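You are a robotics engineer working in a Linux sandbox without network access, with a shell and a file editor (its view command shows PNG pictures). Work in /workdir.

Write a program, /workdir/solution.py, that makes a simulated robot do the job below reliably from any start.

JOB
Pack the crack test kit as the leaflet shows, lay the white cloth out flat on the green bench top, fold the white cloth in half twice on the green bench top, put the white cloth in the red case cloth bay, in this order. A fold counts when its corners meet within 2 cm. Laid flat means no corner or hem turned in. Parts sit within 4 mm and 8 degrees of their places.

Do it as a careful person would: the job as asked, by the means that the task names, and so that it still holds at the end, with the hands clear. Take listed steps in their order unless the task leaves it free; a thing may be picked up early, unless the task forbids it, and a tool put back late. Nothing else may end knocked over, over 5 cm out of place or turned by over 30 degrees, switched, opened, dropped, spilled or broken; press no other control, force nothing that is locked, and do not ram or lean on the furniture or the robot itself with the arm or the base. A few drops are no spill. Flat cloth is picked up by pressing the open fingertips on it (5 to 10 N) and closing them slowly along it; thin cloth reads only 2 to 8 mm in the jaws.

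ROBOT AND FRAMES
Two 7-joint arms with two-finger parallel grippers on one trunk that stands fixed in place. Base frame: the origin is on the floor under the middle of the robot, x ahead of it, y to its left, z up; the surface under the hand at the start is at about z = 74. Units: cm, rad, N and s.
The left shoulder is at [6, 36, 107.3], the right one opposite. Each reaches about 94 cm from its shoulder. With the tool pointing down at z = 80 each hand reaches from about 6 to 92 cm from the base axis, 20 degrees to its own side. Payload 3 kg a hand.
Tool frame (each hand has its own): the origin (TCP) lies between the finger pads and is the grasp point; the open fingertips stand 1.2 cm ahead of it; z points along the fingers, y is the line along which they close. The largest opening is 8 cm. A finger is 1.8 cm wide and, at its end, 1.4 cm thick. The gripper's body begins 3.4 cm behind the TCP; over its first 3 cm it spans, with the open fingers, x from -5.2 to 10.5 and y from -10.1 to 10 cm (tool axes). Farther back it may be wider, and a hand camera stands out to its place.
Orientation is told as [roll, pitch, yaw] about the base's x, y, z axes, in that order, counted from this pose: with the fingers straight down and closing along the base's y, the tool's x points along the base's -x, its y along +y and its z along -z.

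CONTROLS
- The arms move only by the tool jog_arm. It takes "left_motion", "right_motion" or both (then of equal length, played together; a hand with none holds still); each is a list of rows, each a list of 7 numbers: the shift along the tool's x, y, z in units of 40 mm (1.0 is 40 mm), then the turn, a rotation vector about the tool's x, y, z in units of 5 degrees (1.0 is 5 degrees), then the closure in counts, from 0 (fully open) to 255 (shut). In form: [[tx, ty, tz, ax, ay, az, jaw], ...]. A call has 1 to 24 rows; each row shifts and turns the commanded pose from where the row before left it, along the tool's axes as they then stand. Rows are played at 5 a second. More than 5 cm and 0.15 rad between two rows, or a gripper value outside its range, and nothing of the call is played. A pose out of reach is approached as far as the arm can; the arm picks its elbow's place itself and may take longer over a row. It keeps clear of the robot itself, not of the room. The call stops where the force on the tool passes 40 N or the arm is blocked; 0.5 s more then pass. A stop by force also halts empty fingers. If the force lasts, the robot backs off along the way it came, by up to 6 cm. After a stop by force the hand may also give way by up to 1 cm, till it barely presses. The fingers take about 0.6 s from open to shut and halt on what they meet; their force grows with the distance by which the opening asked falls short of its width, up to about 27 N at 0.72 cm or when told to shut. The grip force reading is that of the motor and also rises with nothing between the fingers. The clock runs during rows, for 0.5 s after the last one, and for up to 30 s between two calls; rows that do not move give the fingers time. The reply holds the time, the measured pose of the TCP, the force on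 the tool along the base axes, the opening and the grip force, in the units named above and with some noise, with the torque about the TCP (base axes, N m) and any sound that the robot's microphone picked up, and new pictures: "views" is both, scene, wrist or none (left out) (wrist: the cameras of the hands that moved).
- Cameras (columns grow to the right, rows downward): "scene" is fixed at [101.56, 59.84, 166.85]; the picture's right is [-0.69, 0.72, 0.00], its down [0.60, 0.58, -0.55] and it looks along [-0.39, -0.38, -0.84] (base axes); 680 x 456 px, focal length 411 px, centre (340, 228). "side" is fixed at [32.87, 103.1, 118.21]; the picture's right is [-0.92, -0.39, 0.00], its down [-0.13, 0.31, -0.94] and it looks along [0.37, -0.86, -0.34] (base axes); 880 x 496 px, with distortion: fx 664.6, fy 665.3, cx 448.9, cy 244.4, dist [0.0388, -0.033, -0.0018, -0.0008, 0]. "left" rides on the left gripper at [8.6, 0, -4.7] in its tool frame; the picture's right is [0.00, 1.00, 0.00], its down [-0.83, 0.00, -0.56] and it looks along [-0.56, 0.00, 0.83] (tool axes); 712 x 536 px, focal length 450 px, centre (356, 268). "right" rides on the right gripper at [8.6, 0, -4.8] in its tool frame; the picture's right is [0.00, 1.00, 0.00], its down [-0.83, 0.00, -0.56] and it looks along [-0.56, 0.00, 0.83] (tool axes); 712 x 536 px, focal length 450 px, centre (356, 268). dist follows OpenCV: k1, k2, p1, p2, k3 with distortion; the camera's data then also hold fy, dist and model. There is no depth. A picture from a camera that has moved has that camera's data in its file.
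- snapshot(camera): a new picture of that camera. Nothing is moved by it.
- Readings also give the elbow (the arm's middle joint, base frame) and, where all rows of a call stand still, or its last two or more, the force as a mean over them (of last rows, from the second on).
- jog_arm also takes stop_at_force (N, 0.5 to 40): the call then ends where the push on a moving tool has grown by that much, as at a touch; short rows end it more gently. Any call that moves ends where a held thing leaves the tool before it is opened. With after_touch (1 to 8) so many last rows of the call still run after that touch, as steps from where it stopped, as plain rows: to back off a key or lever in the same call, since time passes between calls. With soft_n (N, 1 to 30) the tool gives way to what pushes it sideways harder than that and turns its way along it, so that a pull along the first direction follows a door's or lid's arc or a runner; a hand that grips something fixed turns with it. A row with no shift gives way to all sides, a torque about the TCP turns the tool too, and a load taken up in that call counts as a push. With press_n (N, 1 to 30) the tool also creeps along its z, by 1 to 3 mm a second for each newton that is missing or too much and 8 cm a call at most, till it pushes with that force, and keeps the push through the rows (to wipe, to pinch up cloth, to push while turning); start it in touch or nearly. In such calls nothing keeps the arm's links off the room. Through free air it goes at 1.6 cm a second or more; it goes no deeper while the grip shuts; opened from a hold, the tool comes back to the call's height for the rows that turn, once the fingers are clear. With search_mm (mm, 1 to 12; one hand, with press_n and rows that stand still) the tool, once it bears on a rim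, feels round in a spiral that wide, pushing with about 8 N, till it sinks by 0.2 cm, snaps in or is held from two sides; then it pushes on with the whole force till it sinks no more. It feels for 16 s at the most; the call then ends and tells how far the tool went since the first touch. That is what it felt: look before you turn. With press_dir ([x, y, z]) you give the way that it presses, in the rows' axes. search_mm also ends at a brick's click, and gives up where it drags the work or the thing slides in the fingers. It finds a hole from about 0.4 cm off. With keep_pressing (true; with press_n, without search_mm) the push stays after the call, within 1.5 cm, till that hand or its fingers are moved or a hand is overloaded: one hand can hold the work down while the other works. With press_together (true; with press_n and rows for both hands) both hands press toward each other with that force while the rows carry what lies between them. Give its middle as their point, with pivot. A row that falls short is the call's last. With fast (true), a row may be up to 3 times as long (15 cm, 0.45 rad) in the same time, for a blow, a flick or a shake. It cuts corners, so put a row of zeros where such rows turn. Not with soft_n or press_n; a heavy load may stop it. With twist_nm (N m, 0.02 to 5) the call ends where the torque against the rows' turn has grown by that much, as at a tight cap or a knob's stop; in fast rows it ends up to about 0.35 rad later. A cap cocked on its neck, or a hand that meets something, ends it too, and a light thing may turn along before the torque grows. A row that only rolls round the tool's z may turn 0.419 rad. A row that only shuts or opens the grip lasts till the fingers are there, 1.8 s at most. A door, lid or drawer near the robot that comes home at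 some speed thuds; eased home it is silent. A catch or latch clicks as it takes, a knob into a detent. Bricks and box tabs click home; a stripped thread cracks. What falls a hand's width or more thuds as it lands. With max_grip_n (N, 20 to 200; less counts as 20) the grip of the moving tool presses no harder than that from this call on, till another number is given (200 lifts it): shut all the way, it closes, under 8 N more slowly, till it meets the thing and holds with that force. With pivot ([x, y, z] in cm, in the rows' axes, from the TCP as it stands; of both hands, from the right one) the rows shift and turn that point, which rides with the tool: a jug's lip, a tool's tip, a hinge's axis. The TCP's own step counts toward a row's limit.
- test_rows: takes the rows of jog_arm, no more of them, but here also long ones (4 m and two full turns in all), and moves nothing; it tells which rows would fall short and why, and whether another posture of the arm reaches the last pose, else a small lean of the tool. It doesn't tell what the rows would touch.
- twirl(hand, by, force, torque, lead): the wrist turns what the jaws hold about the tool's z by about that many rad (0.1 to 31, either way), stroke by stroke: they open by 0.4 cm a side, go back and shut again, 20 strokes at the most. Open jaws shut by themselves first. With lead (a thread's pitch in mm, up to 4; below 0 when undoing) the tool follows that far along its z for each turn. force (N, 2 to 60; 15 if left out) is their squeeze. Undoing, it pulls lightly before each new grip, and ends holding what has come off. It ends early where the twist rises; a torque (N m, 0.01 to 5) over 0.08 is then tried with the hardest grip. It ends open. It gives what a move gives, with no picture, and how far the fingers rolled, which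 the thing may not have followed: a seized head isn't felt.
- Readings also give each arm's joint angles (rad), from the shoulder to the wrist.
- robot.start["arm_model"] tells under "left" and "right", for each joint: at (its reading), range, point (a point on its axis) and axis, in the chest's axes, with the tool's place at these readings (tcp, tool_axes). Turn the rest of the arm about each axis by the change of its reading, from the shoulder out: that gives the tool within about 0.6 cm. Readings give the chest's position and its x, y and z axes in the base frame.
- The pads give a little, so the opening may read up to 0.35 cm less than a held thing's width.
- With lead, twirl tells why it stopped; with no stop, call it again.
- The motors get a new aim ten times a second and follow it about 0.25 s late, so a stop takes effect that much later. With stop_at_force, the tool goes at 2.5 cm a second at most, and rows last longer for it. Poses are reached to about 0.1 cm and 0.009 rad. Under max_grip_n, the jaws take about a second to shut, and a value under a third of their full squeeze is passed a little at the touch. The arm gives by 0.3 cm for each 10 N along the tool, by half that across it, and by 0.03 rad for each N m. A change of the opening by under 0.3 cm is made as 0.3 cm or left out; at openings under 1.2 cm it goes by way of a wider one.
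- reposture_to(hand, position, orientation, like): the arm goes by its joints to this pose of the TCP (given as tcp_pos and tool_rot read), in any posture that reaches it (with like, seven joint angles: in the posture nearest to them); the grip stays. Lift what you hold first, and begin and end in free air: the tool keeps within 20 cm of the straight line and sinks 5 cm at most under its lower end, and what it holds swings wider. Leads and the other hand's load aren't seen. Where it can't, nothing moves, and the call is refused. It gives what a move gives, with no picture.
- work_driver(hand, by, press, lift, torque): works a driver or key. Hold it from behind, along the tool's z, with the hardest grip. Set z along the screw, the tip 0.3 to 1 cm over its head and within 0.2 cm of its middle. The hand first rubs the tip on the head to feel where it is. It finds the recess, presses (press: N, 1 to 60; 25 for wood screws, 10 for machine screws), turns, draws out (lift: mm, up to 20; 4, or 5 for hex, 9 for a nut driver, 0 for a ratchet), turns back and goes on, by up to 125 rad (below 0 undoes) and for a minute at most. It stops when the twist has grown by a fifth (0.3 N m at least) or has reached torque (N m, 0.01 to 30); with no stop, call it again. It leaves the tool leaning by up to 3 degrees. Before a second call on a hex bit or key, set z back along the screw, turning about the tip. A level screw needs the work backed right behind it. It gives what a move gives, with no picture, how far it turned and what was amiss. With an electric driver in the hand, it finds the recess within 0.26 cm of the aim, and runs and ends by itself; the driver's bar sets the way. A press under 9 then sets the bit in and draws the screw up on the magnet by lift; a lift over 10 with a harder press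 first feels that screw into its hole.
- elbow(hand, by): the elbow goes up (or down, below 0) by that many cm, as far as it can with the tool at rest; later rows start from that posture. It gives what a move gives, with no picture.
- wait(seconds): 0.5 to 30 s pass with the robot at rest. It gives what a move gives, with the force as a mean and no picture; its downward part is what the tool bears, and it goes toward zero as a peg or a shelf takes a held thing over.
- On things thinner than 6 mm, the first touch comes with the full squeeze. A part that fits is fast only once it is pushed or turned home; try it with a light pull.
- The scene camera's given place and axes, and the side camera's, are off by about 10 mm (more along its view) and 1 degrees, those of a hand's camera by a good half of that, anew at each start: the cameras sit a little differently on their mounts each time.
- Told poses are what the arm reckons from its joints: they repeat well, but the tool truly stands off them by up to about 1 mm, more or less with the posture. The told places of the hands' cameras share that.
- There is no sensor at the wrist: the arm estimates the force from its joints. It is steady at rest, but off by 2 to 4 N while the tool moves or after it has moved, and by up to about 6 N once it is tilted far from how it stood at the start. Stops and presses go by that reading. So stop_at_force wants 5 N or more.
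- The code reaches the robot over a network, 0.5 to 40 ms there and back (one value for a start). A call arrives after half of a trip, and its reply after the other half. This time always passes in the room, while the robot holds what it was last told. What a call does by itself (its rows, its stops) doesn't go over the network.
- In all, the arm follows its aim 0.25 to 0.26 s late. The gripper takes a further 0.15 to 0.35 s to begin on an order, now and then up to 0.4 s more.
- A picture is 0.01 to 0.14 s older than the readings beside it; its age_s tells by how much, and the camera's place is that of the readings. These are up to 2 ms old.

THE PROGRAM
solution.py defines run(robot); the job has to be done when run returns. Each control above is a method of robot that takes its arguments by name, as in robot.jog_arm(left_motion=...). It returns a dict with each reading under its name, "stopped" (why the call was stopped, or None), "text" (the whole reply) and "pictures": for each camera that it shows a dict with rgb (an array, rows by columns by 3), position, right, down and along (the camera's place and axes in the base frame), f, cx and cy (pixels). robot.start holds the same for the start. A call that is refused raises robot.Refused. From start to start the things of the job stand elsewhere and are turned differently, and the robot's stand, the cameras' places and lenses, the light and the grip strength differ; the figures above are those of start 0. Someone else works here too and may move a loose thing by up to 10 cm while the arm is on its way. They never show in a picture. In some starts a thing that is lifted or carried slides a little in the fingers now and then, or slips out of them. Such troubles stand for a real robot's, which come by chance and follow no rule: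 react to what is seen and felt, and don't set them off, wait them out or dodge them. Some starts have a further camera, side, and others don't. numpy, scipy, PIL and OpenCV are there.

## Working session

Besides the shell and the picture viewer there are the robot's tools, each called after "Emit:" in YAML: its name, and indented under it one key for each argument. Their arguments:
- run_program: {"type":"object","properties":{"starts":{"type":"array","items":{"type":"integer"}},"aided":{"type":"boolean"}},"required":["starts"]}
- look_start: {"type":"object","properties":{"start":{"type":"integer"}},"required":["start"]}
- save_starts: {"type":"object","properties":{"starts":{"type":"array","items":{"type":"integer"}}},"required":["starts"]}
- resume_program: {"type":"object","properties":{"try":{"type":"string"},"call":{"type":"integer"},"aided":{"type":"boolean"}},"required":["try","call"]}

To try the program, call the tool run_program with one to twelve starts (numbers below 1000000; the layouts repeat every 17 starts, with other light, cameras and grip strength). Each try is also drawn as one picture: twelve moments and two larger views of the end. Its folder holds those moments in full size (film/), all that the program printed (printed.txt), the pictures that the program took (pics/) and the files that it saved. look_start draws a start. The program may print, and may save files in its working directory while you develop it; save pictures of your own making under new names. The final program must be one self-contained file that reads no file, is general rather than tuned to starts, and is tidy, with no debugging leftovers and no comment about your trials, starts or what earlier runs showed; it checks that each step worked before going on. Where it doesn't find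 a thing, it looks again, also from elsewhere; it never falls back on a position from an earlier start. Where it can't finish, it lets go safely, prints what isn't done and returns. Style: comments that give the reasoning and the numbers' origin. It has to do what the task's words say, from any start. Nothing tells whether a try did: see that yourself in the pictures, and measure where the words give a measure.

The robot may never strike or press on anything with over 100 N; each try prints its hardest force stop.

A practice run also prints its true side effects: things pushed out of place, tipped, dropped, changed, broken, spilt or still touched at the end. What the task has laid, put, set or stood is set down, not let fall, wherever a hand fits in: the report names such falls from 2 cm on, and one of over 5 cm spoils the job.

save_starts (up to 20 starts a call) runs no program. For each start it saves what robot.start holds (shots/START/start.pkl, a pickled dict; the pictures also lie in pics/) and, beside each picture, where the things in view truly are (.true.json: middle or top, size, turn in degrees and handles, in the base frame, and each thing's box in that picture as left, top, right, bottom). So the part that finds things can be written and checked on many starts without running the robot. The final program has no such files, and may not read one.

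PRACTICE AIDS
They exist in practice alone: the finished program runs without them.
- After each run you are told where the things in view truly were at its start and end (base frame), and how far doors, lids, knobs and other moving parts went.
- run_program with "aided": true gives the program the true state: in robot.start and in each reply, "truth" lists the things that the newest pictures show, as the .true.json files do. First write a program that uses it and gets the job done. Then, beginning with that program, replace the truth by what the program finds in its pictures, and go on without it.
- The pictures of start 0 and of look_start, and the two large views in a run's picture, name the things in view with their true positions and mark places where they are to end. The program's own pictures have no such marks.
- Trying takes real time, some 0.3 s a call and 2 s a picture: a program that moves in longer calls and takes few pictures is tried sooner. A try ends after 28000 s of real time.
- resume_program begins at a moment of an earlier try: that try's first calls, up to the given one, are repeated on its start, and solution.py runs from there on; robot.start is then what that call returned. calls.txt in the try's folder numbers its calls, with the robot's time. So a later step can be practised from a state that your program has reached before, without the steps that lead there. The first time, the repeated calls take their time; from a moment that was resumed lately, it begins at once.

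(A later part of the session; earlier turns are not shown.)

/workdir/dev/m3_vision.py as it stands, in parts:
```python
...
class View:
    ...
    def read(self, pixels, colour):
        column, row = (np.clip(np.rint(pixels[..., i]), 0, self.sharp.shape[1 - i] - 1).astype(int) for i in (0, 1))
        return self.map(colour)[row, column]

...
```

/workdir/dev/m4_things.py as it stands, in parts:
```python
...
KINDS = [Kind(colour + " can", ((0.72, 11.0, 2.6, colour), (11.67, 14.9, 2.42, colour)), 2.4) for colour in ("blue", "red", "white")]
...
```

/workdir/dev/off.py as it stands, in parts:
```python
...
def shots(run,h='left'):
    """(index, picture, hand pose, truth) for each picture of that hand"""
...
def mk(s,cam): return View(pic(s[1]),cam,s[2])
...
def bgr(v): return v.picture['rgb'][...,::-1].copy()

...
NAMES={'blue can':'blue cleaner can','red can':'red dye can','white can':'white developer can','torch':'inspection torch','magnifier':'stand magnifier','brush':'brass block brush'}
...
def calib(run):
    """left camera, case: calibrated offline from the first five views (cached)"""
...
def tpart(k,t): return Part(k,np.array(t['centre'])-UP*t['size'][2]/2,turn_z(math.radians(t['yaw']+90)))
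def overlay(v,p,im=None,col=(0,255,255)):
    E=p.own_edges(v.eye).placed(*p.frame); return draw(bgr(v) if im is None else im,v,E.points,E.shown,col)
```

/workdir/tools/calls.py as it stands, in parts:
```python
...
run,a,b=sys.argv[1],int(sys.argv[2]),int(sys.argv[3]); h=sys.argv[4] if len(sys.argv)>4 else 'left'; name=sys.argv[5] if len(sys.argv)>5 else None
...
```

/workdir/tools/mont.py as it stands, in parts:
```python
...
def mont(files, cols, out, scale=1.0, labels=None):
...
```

```bash
cd /workdir && cat dev/t1.py dev/t_log.py dev/off.py tools/build.sh tools/calls.py; cat dev/t_util.py dev/e_lay.py dev/e_wipe.py
```

```text
trace('calibrate', 'search_part+', 'plan_transfer', 'find_in_fingers+', 'take', 'lower_into', 'transfer', 'is_at', 'Case.fitted', 'search_leaflet', 'search_near_edge')
@logged
def run(robot):
    w = Workplace(robot); w.survey(); LOG.note('mounts', w.cameras['left'].mount, w.cameras['right'].mount)
    pack(w); print('packed at', LOG.t)
    V = [w.look_at('left', w.case.xy((3, -3)), 42, y) for y in (0, -1.5)]; LOG.note([is_at(w, w.home(k), V) for k in KINDS])
    for d, y in ((50, 0), (50, 0.8)): w.look_at('right', w.case.xy((4, -58)), d, y)


import pickle, traceback
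class Logged:
    """dev only: logs every call; truth goes to the log and is hidden from the program"""
    def __init__(s, robot):
        s._r = robot; s.start = robot.start; s.Refused = robot.Refused; s.log = []; s.notes = []; s.T = {}; s.t = 0; s.add('start', {}, robot.start)
    def add(s, name, k, r):
        e = {a: b for a, b in r.items() if a != 'pictures'}
        e['pictures'] = {c: {a: b for a, b in p.items() if a != 'rgb'} for c, p in (r.get('pictures') or {}).items()}
        s.log.append((name, k, e)); s.t = r.get('t', s.t)
        for t in r.get('truth') or []: s.T[t['name']] = t
        if r.get('stopped'): s.note('STOP', r['stopped'][:200])
    def note(s, *a):
        with np.printoptions(precision=2, suppress=True, linewidth=200):
            s.notes.append('[%d %.0fs] ' % (len(s.log) - 1, s.t) + ' '.join('%.2f' % v if isinstance(v, float) else str(v) for v in a))
    def __getattr__(s, name):
        def f(**k):
            r = getattr(s._r, name)(**k); s.add(name, k, r); return r
        return f
    def save(s):
        pickle.dump(s.log, open('log.pkl', 'wb')); open('notes.txt', 'w').write('\n'.join(s.notes) + '\n')

LOG = None
def short(v):
    if isinstance(v, Part): return '%s%s%s' % (v.kind.name, np.round(v.foot, 2).tolist(), ('y%.2f' % v.yaw if v.kind.half_length else '') + ('' if v.axes[2, 2] > .999 else ' up%s' % np.round(v.axes[:, 2], 2).tolist()))
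    if isinstance(v, Pose): return 'P%s y%.2f t%.2f r%.2f g%.1f' % (np.round(v.p, 1).tolist(), v.yaw, v.tilt, v.roll, v.gap)
    if isinstance(v, Case): return 'case%s %.3f' % (np.round(v.middle, 2).tolist(), v.yaw)
    if isinstance(v, Kind): return v.name
    if isinstance(v, (float, np.floating)): return '%.2f' % v
    if isinstance(v, np.ndarray): return str(np.round(v, 2).tolist()) if v.size <= 12 else 'arr'
    if isinstance(v, (tuple, list)): return '(' + ' '.join(short(a) for a in v[:6]) + ')'
    if isinstance(v, dict): return '{' + ' '.join('%s:%s' % (a, short(b)) for a, b in v.items()) + '}'
    if isinstance(v, (str, bool, int, np.bool_, np.integer)) or v is None: return str(v)
    return getattr(v, 'brief', '-')

def traced(f, name, args=False):
    def g(*a, **k):
        r = f(*a, **k); LOG.note(name, short([x for x in a if short(x) != '-']) if args else '', '->', short(r)); return r
    return g

def trace(*names):
    for n in names:
        args = n.endswith('+'); n = n.rstrip('+')
        if '.' in n:
            c, m = n.split('.'); setattr(globals()[c], m, traced(getattr(globals()[c], m), n, args))
        else: globals()[n] = traced(globals()[n], n, args)

def logged(go):
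    def run(robot):
        global LOG
        LOG = Logged(robot)
        try: go(LOG)
        except Exception: LOG.note(traceback.format_exc()); print(traceback.format_exc()[-400:])
        finally: LOG.save()
    return run
import sys,glob,time; sys.path.insert(0,'/workdir/dev'); sys.path.insert(0,'/workdir/tools')
from logs import load,pic
from mont import mont
for f in sorted(glob.glob('/workdir/dev/m[0-9]*_*.py')): exec(compile(open(f).read(),f,'exec'))
np.set_printoptions(precision=2,suppress=True,linewidth=170)
def shots(run,h='left'):
    """(index, picture, hand pose, truth) for each picture of that hand"""
    L=load(run); out=[]; last=None
    for i,(n,k,e) in enumerate(L):
        if h+'_tcp_pos' in e: last=e
        if h in e['pictures'] and e['pictures'][h].get('file'):
            r,p,y=last[h+'_tool_rot']
            out.append((i,e['pictures'][h],Pose(np.array(last[h+'_tcp_pos']),y,-p,r,last[h+'_width']),{t['name']:t for t in e.get('truth',[])}))
    return out
def mk(s,cam): return View(pic(s[1]),cam,s[2])
PAL=dict(bench=(0,130,0),red=(0,0,255),blue=(255,0,0),yellow=(0,255,255),wood=(0,110,200),white=(255,255,255),dark=(110,110,110))
def classes(v):
    im=np.zeros(v.sharp.shape,np.float32)
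    for c,col in PAL.items():
        m=v.map(c)[...,None]; im=im*(1-m)+m*np.float32(col)
    return im.astype(np.uint8)
def bgr(v): return v.picture['rgb'][...,::-1].copy()

def draw(im,v,P,shown=None,col=(0,255,255),mount=None):
    uv=v.project(P,mount)
    for i,q in enumerate(uv):
        if (shown is None or shown[i]) and abs(q).max()<3000: cv2.circle(im,(int(q[0]*16),int(q[1]*16)),16,col,-1,cv2.LINE_AA,4)
    return im
NAMES={'blue can':'blue cleaner can','red can':'red dye can','white can':'white developer can','torch':'inspection torch','magnifier':'stand magnifier','brush':'brass block brush'}
def mounts(run):
    import re
    for l in open(f'/workdir/runs/{run}/notes.txt'):
        if 'mounts' in l: return [np.array(m.split(),float) for m in re.findall(r'\[([^\]]*)\]',l)[1:]]
def calib(run):
    """left camera, case: calibrated offline from the first five views (cached)"""
    import pickle,os
    f=f'/tmp/cal_{run}.pkl'; S=shots(run); cam=Camera(); V=[mk(x,cam) for x in S[1:6]]
    if not os.path.exists(f):
        case,_=calibrate(V,search_case(V[:1])[0],(1,1,.05),()); m=cam.mount
        R=shots(run,'right'); rc=Camera()
        if len(R)>2: calibrate([mk(x,rc) for x in R[1:3]],case,(0,0,0),())
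        pickle.dump((m,case.middle,case.yaw,rc.mount,rc.bench),open(f,'wb'))
    m,c,y,rm,rb=pickle.load(open(f,'rb')); cam.mount=m; rc=Camera(); rc.mount=rm; rc.bench=rb
    return cam,Case(c,y),rc
def tpart(k,t): return Part(k,np.array(t['centre'])-UP*t['size'][2]/2,turn_z(math.radians(t['yaw']+90)))
def overlay(v,p,im=None,col=(0,255,255)):
    E=p.own_edges(v.eye).placed(*p.frame); return draw(bgr(v) if im is None else im,v,E.points,E.shown,col)
#!/bin/bash
cd /workdir; cat dev/m[0-9]*_*.py dev/t_log.py ${1:-dev/t1.py} > solution.py; python -m pyflakes solution.py 2>/dev/null | head; python -c "import solution"
import sys,pickle,glob,numpy as np
run,a,b=sys.argv[1],int(sys.argv[2]),int(sys.argv[3]); h=sys.argv[4] if len(sys.argv)>4 else 'left'; name=sys.argv[5] if len(sys.argv)>5 else None
L=pickle.load(open(glob.glob(f'/workdir/runs/{run}')[0]+'/log.pkl','rb'))
for i in range(a,min(b+1,len(L))):
    n,k,e=L[i]; o={x:y for x,y in k.items() if 'motion' not in x and x!='press_dir'}
    rows=max([len(v) for x,v in k.items() if 'motion' in x]+[0])
    s=f"{i} {n[:4]} {rows} {list(o.values()) or ''} t{e.get('t','')}"
    for hh in (['left','right'] if h=='both' else [h]):
      if hh+'_tcp_pos' in e: s+=f" {e[hh+'_tcp_pos']} {np.round(e[hh+'_tool_rot'],2).tolist()} F{e[hh+'_wrist_force']} w{e[hh+'_width']} g{e[hh+'_grip_force']}"
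    if e.get('stopped'): s+=' STOP'
    for t in e.get('truth') or []:
        if name and name in t['name']: s+=f" T{t.get('own_corners') or t['centre']} {t.get('tilt',t.get('lies_open'))}"
    print(s)

def pr(A, tag, h='right'):
    l = A.reply; print(tag, l['t'], l[h+'_tcp_pos'], l[h+'_tool_rot'], l[h+'_wrist_force'], l[h+'_width'], l[h+'_grip_force'], (l['stopped'] or '')[:70])

def cloth(A, cam, tag=''):
    r = A.robot.snapshot(camera=cam)
    for t in r['truth']:
        if t['name'] == 'white cloth':
            print('  cloth', tag, cam, t['own_corners'], t['lies_open'], t['top_z']); A.C = np.array(t['own_corners']); return A.C
    print('  cloth not seen', cam)

def over(xy, dist=42, yaw=0.0, lean=0.0):
    q = Pose(np.zeros(3), yaw, lean - 0.59); R = q.axes
    return q.but(p=at(xy, 74) - dist * R @ np.array([-.56, 0, .83]) - R @ np.array([8.6, 0, -4.7]))

def pinch(A, h, xy, yaw, gap=3.0, tilt=0.0, n=6, press=7):
    g = Pose(at(xy, 77.0), yaw, tilt, gap=gap)
    A.move(h, g.at_height(max(84, min(A.aim[h].p[2], 90))), g.at_height(79)); A.move(h, g.at_height(74.6), step=0.4, stop_at_force=6); pr(A, 'touch', h)
    g = A.aim[h]
    A.move(h, g, g, *[g.but(gap=gap * (1 - i / n)) for i in range(1, n + 1)], g.but(gap=0), g.but(gap=0), press_n=press); pr(A, 'pinch', h)

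H = math.pi / 2
def both(A, l, r, **k):
    s = A.play({'left': l, 'right': r}, **k)
    if s: pr(A, 'L', 'left'); pr(A, 'R'); print(A.reply['text'][-500:]); raise Unfinished(s)

def pinch2(A, l, r, press=7):
    both(A, [l.at_height(min(A.aim['left'].p[2], 92)), l.at_height(78)], [r.at_height(min(A.aim['right'].p[2], 92)), r.at_height(78)])
    A.play({'left': [l.at_height(75.7)], 'right': [r.at_height(75.7)]}, step=0.8)
    seq = lambda g: [g, g, g] + [g.but(gap=w) for w in np.arange(g.gap - .5, 1.2, -.5)] + [g.but(gap=0)] * 5
    both(A, seq(A.aim['left']), seq(A.aim['right']), press_n=press)

def lean(q, fwd):
    """pose q leaned forward (about base y) by fwd"""
    R = Rotation.from_rotvec([0, -fwd, 0]).as_matrix() @ q.axes @ TOOL_DOWN
    r, p, y = Rotation.from_matrix(R).as_euler('xyz')
    return q.but(yaw=q.yaw + wrap(y - q.yaw), tilt=-p, roll=r)

def grab(A, poses, press=7, dw=0.35):
    A.play({h: [g.at_height(min(A.aim[h].p[2], 90)), g.at_height(77.5)] for h, g in poses.items()})
    A.play({h: [g.at_height(75.5)] for h, g in poses.items()}, step=.7)
    def seq(g):
        ws = [g.gap] * 3 + list(np.linspace(g.gap - dw, 1.2, 9)) + [0] * 6
        return [g.but(gap=w, p=g.p + [0.004 * (i % 2), 0, 0]) for i, w in enumerate(ws)]
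    A.play({h: seq(A.aim[h]) for h in poses}, press_n=press)
    for h in poses: pr(A, 'grab', h)


def nip(A, h, g, press=7):
    """pinch at pose g (gap = opening), from above"""
    A.move(h, g.at_height(max(80, min(A.aim[h].p[2], 92))), g.at_height(77.5)); A.move(h, g.at_height(75.6), step=.7)
    g = A.aim[h]
    A.move(h, g, g, g, *[g.but(gap=w) for w in np.arange(g.gap - .5, 1.3, -.5)], *[g.but(gap=0)] * 3, press_n=press, press_dir=[float(v) for v in g.axes.T @ -UP]); pr(A, 'nip', h)

def yaw_for(close, near):
    """yaw whose closing axis is along the vector close, nearest to near"""
    return near + wrap(math.atan2(close[1], close[0]) - H - near, math.pi)

def survey(A, xy, tag, h='right', d=50):
    A.move(h, A.aim[h].at_height(max(A.aim[h].p[2], 90)), looking(h, xy, d, 0.0)); return cloth(A, h, tag)

def pair(mid, ang, w, z, yl, yr, lean=0):
    """hands w apart on a line turned by ang from y; yl, yr = yaws relative to ang"""
    d = heading(ang + H) * w / 2
    return Pose(at(mid + d, z), ang + yl, 0, -lean, gap=0), Pose(at(mid - d, z), ang + yr, 0, lean, gap=0)

def duo(A, way, **k):
    both(A, [p[0] for p in way], [p[1] for p in way], **k)

def nip2(A, G, press=7):
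    A.play({h: [g.at_height(max(80, min(A.aim[h].p[2], 92))), g.at_height(77.8)] for h, g in G.items()})
    A.play({h: [g.at_height(76.0)] for h, g in G.items()}, step=.7)
    A.play({h: [A.aim[h]] * 16 for h in G}, press_n=press); print('  pressed', [(A.measured(h).p[2].item(), A.force(h)[2].item()) for h in G])
    seq = lambda g: [g.but(gap=w) for w in np.arange(g.gap - .5, 1.3, -1.0)] + [g.but(gap=0)] * 2
    while A.play({h: seq(A.aim[h]) for h in G}, press_n=press):
        w = min(A.width(h) for h in G)
        for h in G: A.aim[h] = A.aim[h].but(gap=w)
    for i in range(2):
        weak = [h for h in G if A.reply[h + '_grip_force'] < 10]; print('  grip', [(A.width(h), A.reply[h + '_grip_force']) for h in G])
        if not weak: break
        A.play({h: [A.aim[h].but(gap=1.6), A.aim[h].but(gap=0), A.aim[h].but(gap=0)] for h in weak}, press_n=press)
    A.play({h: [A.aim[h].at_height(77.0 + press * .05)] for h in G}, step=1)
    for h in G: pr(A, 'nip', h)
    return [h for h in G if A.width(h) < .08]

def grab2(A, f, press=7):
    todo = list(HANDS)
    for i in range(3):
        G = f(); todo = nip2(A, {h: G[h] for h in todo}, press)
        if not todo: return
        A.play({h: [A.aim[h].at_height(84).but(gap=G[h].gap)] for h in todo}); cloth(A, todo[0], 'retry')
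    raise Unfinished()

def run(robot):
    robot = Logged(robot)
    try: go(Arms(robot))
    finally: robot.save()

def go(A):
    c = np.array([55.5, 30]); xn = c[0] - 20.5
    A.move('left', A.aim['left'].at_height(105), Pose(np.array([42., 22, 105]), -.8))
    a, b, C, D = survey(A, c + [4, -55], 'start')[:, :2]
    t = math.atan2(*(D - b)[::-1]) - math.atan2(28.1, 39.8); R = turn_z(t)[:2, :2]
    g = Pose(at(D + R @ [-15, -2.5], 77), yaw_for(R @ [1, 0], H), gap=7)
    A.move('right', g.at_height(95), g); A.move('right', g.at_height(75.7), step=.7); g = A.aim['right']
    to = np.array([-6., 12, 0])
    A.move('right', g, g, g, g.moved(to), step=1, press_n=6); pr(A, 'drag')
    a, b, C, D = survey(A, c + [0, -45], 'dragged')[:, :2]
    l = Pose(at(D + R @ [-2, -2], 77), yaw_for(R @ [1, 1], -.8), gap=3)
    e = R @ [-.958, -.288]; r = Pose(at(C + 2.4 * e + 1.1 * np.array([e[1], -e[0]]), 77), yaw_for(e, H), gap=3)
    A.move('right', r.at_height(92)); nip(A, 'right', r)
    A.move('left', l.at_height(100)); nip(A, 'left', l)
    l, r = A.aim['left'], A.aim['right']
    both(A, [l.at_height(79)], [r.at_height(79)], step=2); cloth(A, 'left', 'up'); cloth(A, 'right', 'up')
    yl = c[1] - 28; ym = yl - 16.5
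    L = lambda x, z, w: l.but(p=np.array([x, ym + w / 2, z]), yaw=-.785); Rr = lambda x, z, w: r.but(p=np.array([x, ym - w / 2, z]), yaw=H)
    both(A, [L(58, 100, 24), L(48, 114, 29)], [Rr(58, 100, 24), Rr(48, 114, 29)], step=3); cloth(A, 'side', 'lifted')
    both(A, [L(xn - 4, 114, 29)], [Rr(xn - 4, 114, 29)], step=3)
    both(A, [L(xn - 4, 114, 37)], [Rr(xn - 4, 114, 37)], step=.4, stop_at_force=6); cloth(A, 'side', 'stretched')
    w = A.aim['left'].p[1] - A.aim['right'].p[1] - .8; print('w', w)
    way = [(xn - 4, 114), (xn - 4, 105), (xn + 11, 103), (xn + 37.5, 77)]
    both(A, [L(x, z, w) for x, z in way], [Rr(x, z, w) for x, z in way], step=2); cloth(A, 'side', 'laid')
    both(A, [A.aim['left'].but(gap=3)] * 3, [A.aim['right'].but(gap=3)] * 3)
    both(A, [A.aim['left'].at_height(100), Pose(np.array([42., 22, 105]), -.8)], [A.aim['right'].at_height(100), A.aim['right'].at_height(101)])
    survey(A, (xn + 20, ym), 'flat')

def run(robot):
    robot = Logged(robot)
    try: go(Arms(robot))
    finally: robot.save()

xn = 35; cy = 30
def wipe(A, ang0, y, ang, dist):
    l, r = A.aim['left'], A.aim['right']; mid = (l.p + r.p)[:2] / 2; w = np.linalg.norm(l.p - r.p)
    P = lambda m, z, a=0, lean=.4: pair(np.array(m), a, w, z, -H, H, lean)
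    duo(A, [P(mid, 95, ang0, 0)], step=2); duo(A, [P((xn - 2.5, y), 95)], step=2.5); cloth(A, 'side', 'hang')
    duo(A, [P((xn - 2.5, y), 83), P((xn + 3, y), 77.5), P((xn + 18, y), 77.0)], step=1.5); cloth(A, 'side', 'in')
    way = []; m = np.array([xn + 18., y])
    for s in np.linspace(0, 1, 7)[1:]:
        m = m + dist / 6 * heading(ang * s); way.append(P(m, 76.8, ang * s))
    duo(A, way, step=1.5); cloth(A, 'left', 'laid'); A.robot.snapshot(camera='right'); u = heading(ang)
    A.play({h: [A.aim[h].but(gap=2.6)] * 2 for h in HANDS})
    A.play({h: [A.aim[h].moved(at(3 * u, .3)), A.aim[h].moved(at(5 * u, 2.5))] for h in HANDS}, step=.8)
    l, r = A.aim['left'], A.aim['right']
    A.play({'left': [l.at_height(100).but(roll=0), Pose(np.array([42., 22, 105]), -.8)], 'right': [r.at_height(100).but(roll=0), r.at_height(101).but(roll=0)]})
    survey(A, m - 6 * u, 'fold', d=40)

def fold1(A):
    a, b, C, D = cloth(A, 'right')[:, :2]
    G = dict(left=Pose(at((a + D) / 2 + [.2, -1.6], 77), -H, 0, gap=6), right=Pose(at((b + C) / 2 + [.5, 1.6], 77), H, 0, gap=6))
    A.play({h: [g.at_height(100)] for h, g in G.items()}); nip2(A, G, 12); cloth(A, 'left', 'up'); A.robot.snapshot(camera='right')
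    wipe(A, 0, -22, .7, 16)

def fold2(A):
    a, b, C, D = A.C[:, :2]
    v = unit((b + C) - (a + D)); u = np.array([-v[1], v[0]]); ang = math.atan2(v[1], v[0]); mid = A.C[:, :2].mean(0) - .35 * v
    G = dict(left=Pose(at(mid + 15.8 * u, 77), ang - H, gap=6.5), right=Pose(at(mid + 2.2 * u, 77), ang + H, gap=6.5))
    A.play({h: [g.at_height(100)] for h, g in G.items()})
    nip2(A, G, 20); cloth(A, 'left', 'up'); A.robot.snapshot(camera='right')
    wipe(A, ang, -12, 0, 5)

def go(A):
    wipe(A, 0, -17, .7, 9); fold2(A)
```

```bash
cd /workdir; ls runs | tail -30; tail -80 runs/043_start2/solution.py
```

```text
026_start2
027_start2
028_start2
029_start2
030_start2
031_start2
032_start2
033_start2
034_start2
035_start2
036_start2
037_start2
038_start2
039_start2
040_start2
041_start2
042_start2
043_start2
044_start17
044_start19
044_start21
044_start22
044_start23
044_start26
044_start27
044_start28
044_start29
044_start31
044_start32
044_start33
    A.play({h: [g.at_height(min(A.aim[h].p[2], 90)), g.at_height(77.5)] for h, g in poses.items()})
    A.play({h: [g.at_height(75.5)] for h, g in poses.items()}, step=.7)
    def seq(g):
        ws = [g.gap] * 3 + list(np.linspace(g.gap - dw, 1.2, 9)) + [0] * 6
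        return [g.but(gap=w, p=g.p + [0.004 * (i % 2), 0, 0]) for i, w in enumerate(ws)]
    A.play({h: seq(A.aim[h]) for h in poses}, press_n=press)
    for h in poses: pr(A, 'grab', h)


def nip(A, h, g, press=7):
    """pinch at pose g (gap = opening), from above"""
    A.move(h, g.at_height(max(80, min(A.aim[h].p[2], 92))), g.at_height(77.5)); A.move(h, g.at_height(75.6), step=.7)
    g = A.aim[h]
    A.move(h, g, g, g, *[g.but(gap=w) for w in np.arange(g.gap - .5, 1.3, -.5)], *[g.but(gap=0)] * 3, press_n=press, press_dir=[float(v) for v in g.axes.T @ -UP]); pr(A, 'nip', h)

def yaw_for(close, near):
    """yaw whose closing axis is along the vector close, nearest to near"""
    return near + wrap(math.atan2(close[1], close[0]) - H - near, math.pi)

def survey(A, xy, tag, h='right', d=50):
    A.move(h, A.aim[h].at_height(max(A.aim[h].p[2], 90)), looking(h, xy, d, 0.0)); return cloth(A, h, tag)

def pair(mid, ang, w, z, yl, yr, lean=0):
    """hands w apart on a line turned by ang from y; yl, yr = yaws relative to ang"""
    d = heading(ang + H) * w / 2
    return Pose(at(mid + d, z), ang + yl, 0, -lean, gap=0), Pose(at(mid - d, z), ang + yr, 0, lean, gap=0)

def duo(A, way, **k):
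    both(A, [p[0] for p in way], [p[1] for p in way], **k)

def nip2(A, G, press=7):
    A.play({h: [g.at_height(max(80, min(A.aim[h].p[2], 92))), g.at_height(77.8)] for h, g in G.items()})
    A.play({h: [g.at_height(76.0)] for h, g in G.items()}, step=.7)
    A.play({h: [A.aim[h]] * 16 for h in G}, press_n=press); print('  pressed', [(A.measured(h).p[2].item(), A.force(h)[2].item()) for h in G])
    seq = lambda g: [g.but(gap=w) for w in np.arange(g.gap - .5, 1.3, -1.0)] + [g.but(gap=0)] * 2
    while A.play({h: seq(A.aim[h]) for h in G}, press_n=press):
        w = min(A.width(h) for h in G)
        for h in G: A.aim[h] = A.aim[h].but(gap=w)
    for i in range(2):
        weak = [h for h in G if A.reply[h + '_grip_force'] < 10]; print('  grip', [(A.width(h), A.reply[h + '_grip_force']) for h in G])
        if not weak: break
        A.play({h: [A.aim[h].but(gap=1.6), A.aim[h].but(gap=0), A.aim[h].but(gap=0)] for h in weak}, press_n=press)
    A.play({h: [A.aim[h].at_height(77.0 + press * .05)] for h in G}, step=1)
    for h in G: pr(A, 'nip', h)
    return [h for h in G if A.width(h) < .08]

def grab2(A, f, press=7):
    todo = list(HANDS)
    for i in range(3):
        G = f(); todo = nip2(A, {h: G[h] for h in todo}, press)
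        if not todo: return
        A.play({h: [A.aim[h].at_height(84).but(gap=G[h].gap)] for h in todo}); cloth(A, todo[0], 'retry')
    raise Unfinished()

xn = 35; cy = 30; cx = 55.5

def go(A):
    cloth(A, 'right'); h = 'left'
    A.move('right', Pose(np.array([36., -52, 108])))
    g = Pose(np.array([50.9, -12.2, 77]), -H, gap=8)
    A.move(h, g.at_height(95), g.at_height(78)); A.move(h, g.at_height(76), step=.7); A.move(h, *[A.aim[h]] * 8, press_n=6); g = A.aim[h]
    A.move(h, g.but(p=at((cx - 7, cy - 38), g.p[2]), yaw=0), step=1, turn=.1, press_n=6); pr(A, 'twist', h)
    A.move(h, A.aim[h].at_height(82)); survey(A, (cx - 7, cy - 38), 'turned', h, d=34)
    ye = cy - 38 + 9.35
    for d, gap, press in [(2.0, 2.6, 9), (2.6, 3.2, 9), (3.2, 3.8, 9)]:
        g = Pose(at((cx - 7, ye - d + gap / 2), 77), 0, 0, 0, gap=gap); print(d, gap)
        A.move(h, g.at_height(max(80, min(A.aim[h].p[2], 95)))); miss = nip2(A, {h: g}, press); cloth(A, h, 'up')
        if not miss: break
    else: return
    g = A.aim[h]; P = lambda x, y, z: g.but(p=np.array([cx + x, cy + y, z]))
    A.move(h, P(-7, -25, 80), P(-7, -18, 84.5), step=1.2); cloth(A, 'side', 'at wall')
    A.move(h, P(-7, -10, 84.5), step=1.2); cloth(A, 'side', 'over')
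    A.move(h, P(-7, -2, 81.5), step=1.2); cloth(A, 'side', 'in')
    A.move(h, P(-6.5, 5, 79), P(-4.6, 11.6, 77.3), step=1.2); cloth(A, 'side', 'in')
    A.set_gap(h, 2); A.move(h, A.aim[h].at_height(100)); survey(A, (cx - 5, cy + 3.8), 'bay', 'left', d=36); A.robot.snapshot(camera='side')

def run(robot):
    robot = Logged(robot)
    try: go(Arms(robot))
    finally: robot.save()
```

```bash
cd /workdir && grep -n -A14 "brush" runs/044_start21/notes.txt | cut -c1-230 | tail -48; cat tools/logs.py dev/logs.py 2>/dev/null; cat tools/mont.py
```

```text
17:[24 55s] search_part (brush (- - -) arr (([[1.0, -0.0, 0.0], [0.0, 1.0, 0.0], [0.0, 0.0, 1.0]] 2.96) ([[0.99, -0.17, 0.0], [0.17, 0.99, 0.0], [0.0, 0.0, 1.0]] 2.96) ([[0.94, -0.33, 0.0], [0.33, 0.94, 0.0], [0.0, 0.0, 1.0]] 2.96
18:[30 66s] search_part (magnifier (- - - - - -) arr (([[1.0, -0.0, 0.0], [0.0, 1.0, 0.0], [0.0, 0.0, 1.0]] 3.35)) (blue can[42.95, -0.2, 74.0] red can[51.6, 7.01, 74.0] white can[62.87, 5.36, 74.0] torch[75.3, 4.97, 74.0] brush[5
19-[30 66s] search_leaflet  -> ((- - - - -) 0.84)
20-[30 66s] search_near_edge  -> (34.30 0.96)
21-[30 66s] mounts [-0.33 -0.26  2.26  0.   -0.   -0.  ] [-0.69 -0.37 -0.45  0.    0.02 -0.  ]
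22-[30 66s] plan_transfer  -> (0.25 P[42.9, -0.2, 86.5] y-0.30 t0.00 r0.00 g6.4 P[67.6, 40.4, 86.9] y-0.30 t0.00 r0.00 g5.6)
23-[37 84s] find_in_fingers (blue can[42.84, -0.2, 76.96] 0.10) -> (blue can[42.79, -0.18, 76.75] 0.93)
24-[37 84s] take  -> (blue can[42.79, -0.18, 76.75] -)
25-[39 89s] find_in_fingers (blue can[67.66, 40.28, 80.99] 0.15) -> (blue can[67.73, 40.25, 80.95] 0.97)
26-[39 89s] Case.fitted  -> (case[55.7, 29.87] 0.001 0.99)
27-[43 94s] STOP stopped in row 5 (left hand): the force on the tool changed by as much as was asked; the commanded pose now lies on the row's line, as far along as the tool got
28-[44 111s] lower_into  -> False
29-[46 113s] find_in_fingers (blue can[67.89, 40.45, 80.75] 0.15) -> (blue can[68.08, 40.37, 80.59] 0.93)
30-[46 113s] Case.fitted  -> (case[55.75, 29.86] 0.001 1.00)
31-[51 118s] STOP stopped in row 4 (left hand): the force on the tool changed by as much as was asked; the commanded pose now lies on the row's line, as far along as the tool got
32-[52 135s] lower_into  -> False
--
78:[143 279s] search_part (brush (- - -) arr (([[1.0, -0.0, 0.0], [0.0, 1.0, 0.0], [0.0, 0.0, 1.0]] 2.96) ([[0.99, -0.17, 0.0], [0.17, 0.99, 0.0], [0.0, 0.0, 1.0]] 2.96) ([[0.94, -0.33, 0.0], [0.33, 0.94, 0.0], [0.0, 0.0, 1.0]] 2.
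79-[143 279s] plan_transfer  -> (0.97 P[52.9, -4.6, 76.3] y1.06 t0.00 r0.00 g4.1 P[44.9, 18.5, 77.8] y0.00 t0.00 r0.00 g3.3)
80:[150 290s] find_in_fingers (brush[52.79, -4.58, 76.96]y1.05 0.10) -> (brush[53.11, -4.09, 74.22]y1.06 up[0.0, 0.07, 1.0] 0.48)
81-[153 297s] take  -> None
82-[153 297s] transfer  -> False
83-[157 303s] is_at  -> False
84:[163 312s] search_part (brush (- - -) arr (([[1.0, -0.0, 0.0], [0.0, 1.0, 0.0], [0.0, 0.0, 1.0]] 2.96) ([[0.99, -0.17, 0.0], [0.17, 0.99, 0.0], [0.0, 0.0, 1.0]] 2.96) ([[0.94, -0.33, 0.0], [0.33, 0.94, 0.0], [0.0, 0.0, 1.0]] 2.
85-[163 312s] plan_transfer  -> (0.98 P[53.0, -4.6, 76.3] y1.06 t0.00 r0.00 g4.1 P[44.9, 18.5, 77.8] y0.00 t0.00 r0.00 g3.3)
86:[170 323s] find_in_fingers (brush[52.92, -4.31, 76.81]y1.06 0.10) -> (brush[53.54, -3.37, 73.58]y1.06 0.42)
87-[173 329s] take  -> None
88-[173 329s] transfer  -> False
89-[177 335s] is_at  -> True
90-[181 342s] is_at  -> True
91-[181 342s] is_at  -> True
92-[181 342s] is_at  -> True
93-[181 342s] is_at  -> False
94-[181 342s] is_at  -> False
95-[181 342s] is_at  -> False
96-[181 342s] [np.True_, np.True_, np.True_, np.False_, np.False_, np.False_]
import pickle,glob,cv2,numpy as np,os
def load(run):
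    L=pickle.load(open(f'/workdir/runs/{run}/log.pkl','rb'))
    F=sorted(glob.glob(f'/workdir/runs/{run}/pics/*.png'),key=lambda f:int(os.path.basename(f).split('_')[0]))
    F0=[f for f in F if os.path.basename(f).startswith('000_')]; F=[f for f in F if f not in F0]
    for i,(n,k,e) in enumerate(L):
        for c,p in e['pictures'].items():
            if i==0: p['file']=([f for f in F0 if f.endswith(f'_{c}.png')]+[None])[0]
            else:
                j=next(j for j,f in enumerate(F) if f.endswith(f'_{c}.png')); p['file']=F.pop(j)
    return L
def pic(p): return dict(p,rgb=cv2.imread(p['file'])[...,::-1].copy())
import sys, cv2, numpy as np
def mont(files, cols, out, scale=1.0, labels=None):
    ims=[cv2.imread(f) if isinstance(f,str) else f for f in files]
    ims=[cv2.resize(i,None,fx=scale,fy=scale,interpolation=cv2.INTER_AREA if scale<1 else cv2.INTER_CUBIC) for i in ims]
    h=max(i.shape[0] for i in ims); w=max(i.shape[1] for i in ims)
    rows=(len(ims)+cols-1)//cols
    M=np.zeros((rows*h,cols*w,3),np.uint8)
    for k,i in enumerate(ims):
        r,c=divmod(k,cols); M[r*h:r*h+i.shape[0],c*w:c*w+i.shape[1]]=i
        l=labels[k] if labels else (files[k][-28:] if isinstance(files[k],str) else str(k))
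        cv2.putText(M,l,(c*w+3,r*h+14),0,0.45,(0,0,0),3);cv2.putText(M,l,(c*w+3,r*h+14),0,0.45,(0,255,255),1)
    cv2.imwrite(out,M)
if __name__=='__main__':
    mont(sys.argv[4:],int(sys.argv[2]),sys.argv[1],float(sys.argv[3]))
```

```bash
cd /workdir && python tools/calls.py 044_start21 143 152 left brush | cut -c1-220; python tools/calls.py 044_start21 39 53 left "blue cl" | cut -c1-220; cat > /tmp/b.py <<'E'
exec(open('/workdir/dev/off.py').read())
run='044_start21'; cam,case,rc=calib(run); S=shots(run); k=KINDS[5]; ims=[]
for s in S:
    if 144<=s[0]<=151:
        v=mk(s,cam); t=s[3].get(NAMES['brush'])
        im=bgr(v)
        if t: im=overlay(v,tpart(k,t))
        ims.append(im); print(s[0],t and (t['centre'],t['yaw']))
mont(ims,3,'/workdir/view/a.png',0.7)
E
python /tmp/b.py
```

```text
143 snap 0 ['left'] t T[52.8, -4.5, 76.0] 0
144 jog_ 21  t284.9 [52.86, -4.7, 82.33] [-0.01, 0.01, 1.06] F[0.2, -0.5, 1.3] w7.96 g0.1 T[52.8, -4.5, 76.0] 0
145 snap 0 ['left'] t T[52.8, -4.5, 76.0] 0
146 jog_ 5 [8] t287.9 [52.78, -4.73, 76.35] [-0.0, 0.01, 1.06] F[-0.3, 0.0, -0.2] w4.1 g0.1 T[52.8, -4.5, 76.0] 0
147 snap 0 ['left'] t T[52.8, -4.5, 76.0] 0
148 jog_ 1  t289.2 [52.76, -4.75, 76.34] [-0.01, 0.01, 1.06] F[0.1, -0.2, -0.4] w2.56 g28.6 T[52.9, -4.5, 76.0] 0
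149 jog_ 3  t290.4 [52.74, -4.74, 79.3] [-0.0, 0.01, 1.06] F[-0.3, 1.0, -1.7] w2.56 g28.0 T[52.9, -4.5, 79.0] 0
150 snap 0 ['left'] t T[52.9, -4.5, 79.0] 0
151 jog_ 12 [6] t294.3 [52.78, -4.77, 76.34] [-0.0, 0.01, 1.06] F[-0.9, 2.1, -0.1] w2.56 g27.6 T[52.9, -4.6, 76.0] 0
152 jog_ 1  t295.4 [52.78, -4.76, 76.34] [-0.0, 0.01, 1.06] F[-1.0, 2.2, -0.1] w5.07 g0.1 T[52.9, -4.6, 76.0] 0
39 snap 0 ['left'] t T[67.6, 40.4, 88.5] 1
40 jog_ 3 [6] t91.2 [67.71, 40.26, 91.1] [0.0, -0.0, -0.3] F[-0.5, 1.1, -2.7] w4.83 g26.7 T[67.7, 40.3, 85.9] 1
41 jog_ 1  t91.9 [67.71, 40.24, 91.08] [0.0, -0.0, -0.3] F[-0.6, 1.2, -2.8] w4.83 g26.9 T[67.7, 40.3, 85.9] 1
42 jog_ 1  t92.6 [67.71, 40.37, 91.09] [0.0, -0.0, -0.3] F[-1.4, 0.0, -1.7] w4.83 g27.0 T[67.7, 40.5, 85.9] 1
43 jog_ 18 [6] t94.1 [67.67, 40.41, 90.64] [0.0, -0.0, -0.3] F[-1.4, -0.6, -1.0] w4.83 g27.2 STOP T[67.7, 40.5, 85.5] 1
44 jog_ 2 [10, 4] t111.3 [67.72, 40.43, 90.73] [-0.01, 0.0, -0.28] F[-3.6, -0.8, 6.3] w4.81 g26.1 T[67.7, 40.5, 85.4] 1
45 jog_ 4  t112.6 [67.8, 40.28, 93.39] [0.02, -0.0, -0.29] F[0.2, 1.1, -1.3] w4.81 g26.9 T[67.8, 40.4, 88.1] 2
46 snap 0 ['left'] t T[67.8, 40.4, 88.1] 2
47 jog_ 2 [6] t114.3 [67.75, 40.31, 91.09] [-0.0, -0.0, -0.29] F[-1.1, 0.4, -0.8] w4.81 g26.2 T[67.7, 40.4, 85.8] 2
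48 jog_ 1  t115.0 [67.75, 40.49, 91.12] [-0.0, -0.0, -0.29] F[-1.6, -1.0, -0.4] w4.81 g26.5 T[67.7, 40.5, 85.8] 2
49 jog_ 1  t115.7 [67.74, 40.32, 91.08] [-0.0, -0.0, -0.29] F[-1.6, 0.0, -1.3] w4.81 g26.1 T[67.7, 40.4, 85.8] 2
50 jog_ 1  t116.5 [67.69, 40.41, 91.12] [-0.0, -0.0, -0.29] F[-1.7, 0.5, -1.8] w4.81 g26.4 T[67.7, 40.5, 85.8] 2
51 jog_ 18 [6] t117.7 [67.69, 40.41, 90.71] [-0.0, -0.0, -0.29] F[0.2, 0.5, 0.0] w4.81 g26.4 STOP T[67.7, 40.5, 85.4] 2
52 jog_ 2 [10, 4] t134.9 [67.27, 40.31, 90.69] [-0.0, -0.01, -0.28] F[-0.2, 1.5, 5.8] w4.81 g26.1 T[67.4, 40.4, 85.4] 3
53 jog_ 4  t136.2 [67.66, 40.28, 93.12] [-0.0, 0.01, -0.3] F[-1.4, -0.6, -1.2] w4.81 g26.0 T[67.7, 40.4, 87.8] 2
145 ([52.8, -4.5, 76.0], -30.0)
147 ([52.8, -4.5, 76.0], -30.0)
150 ([52.9, -4.5, 79.0], -29.0)
```

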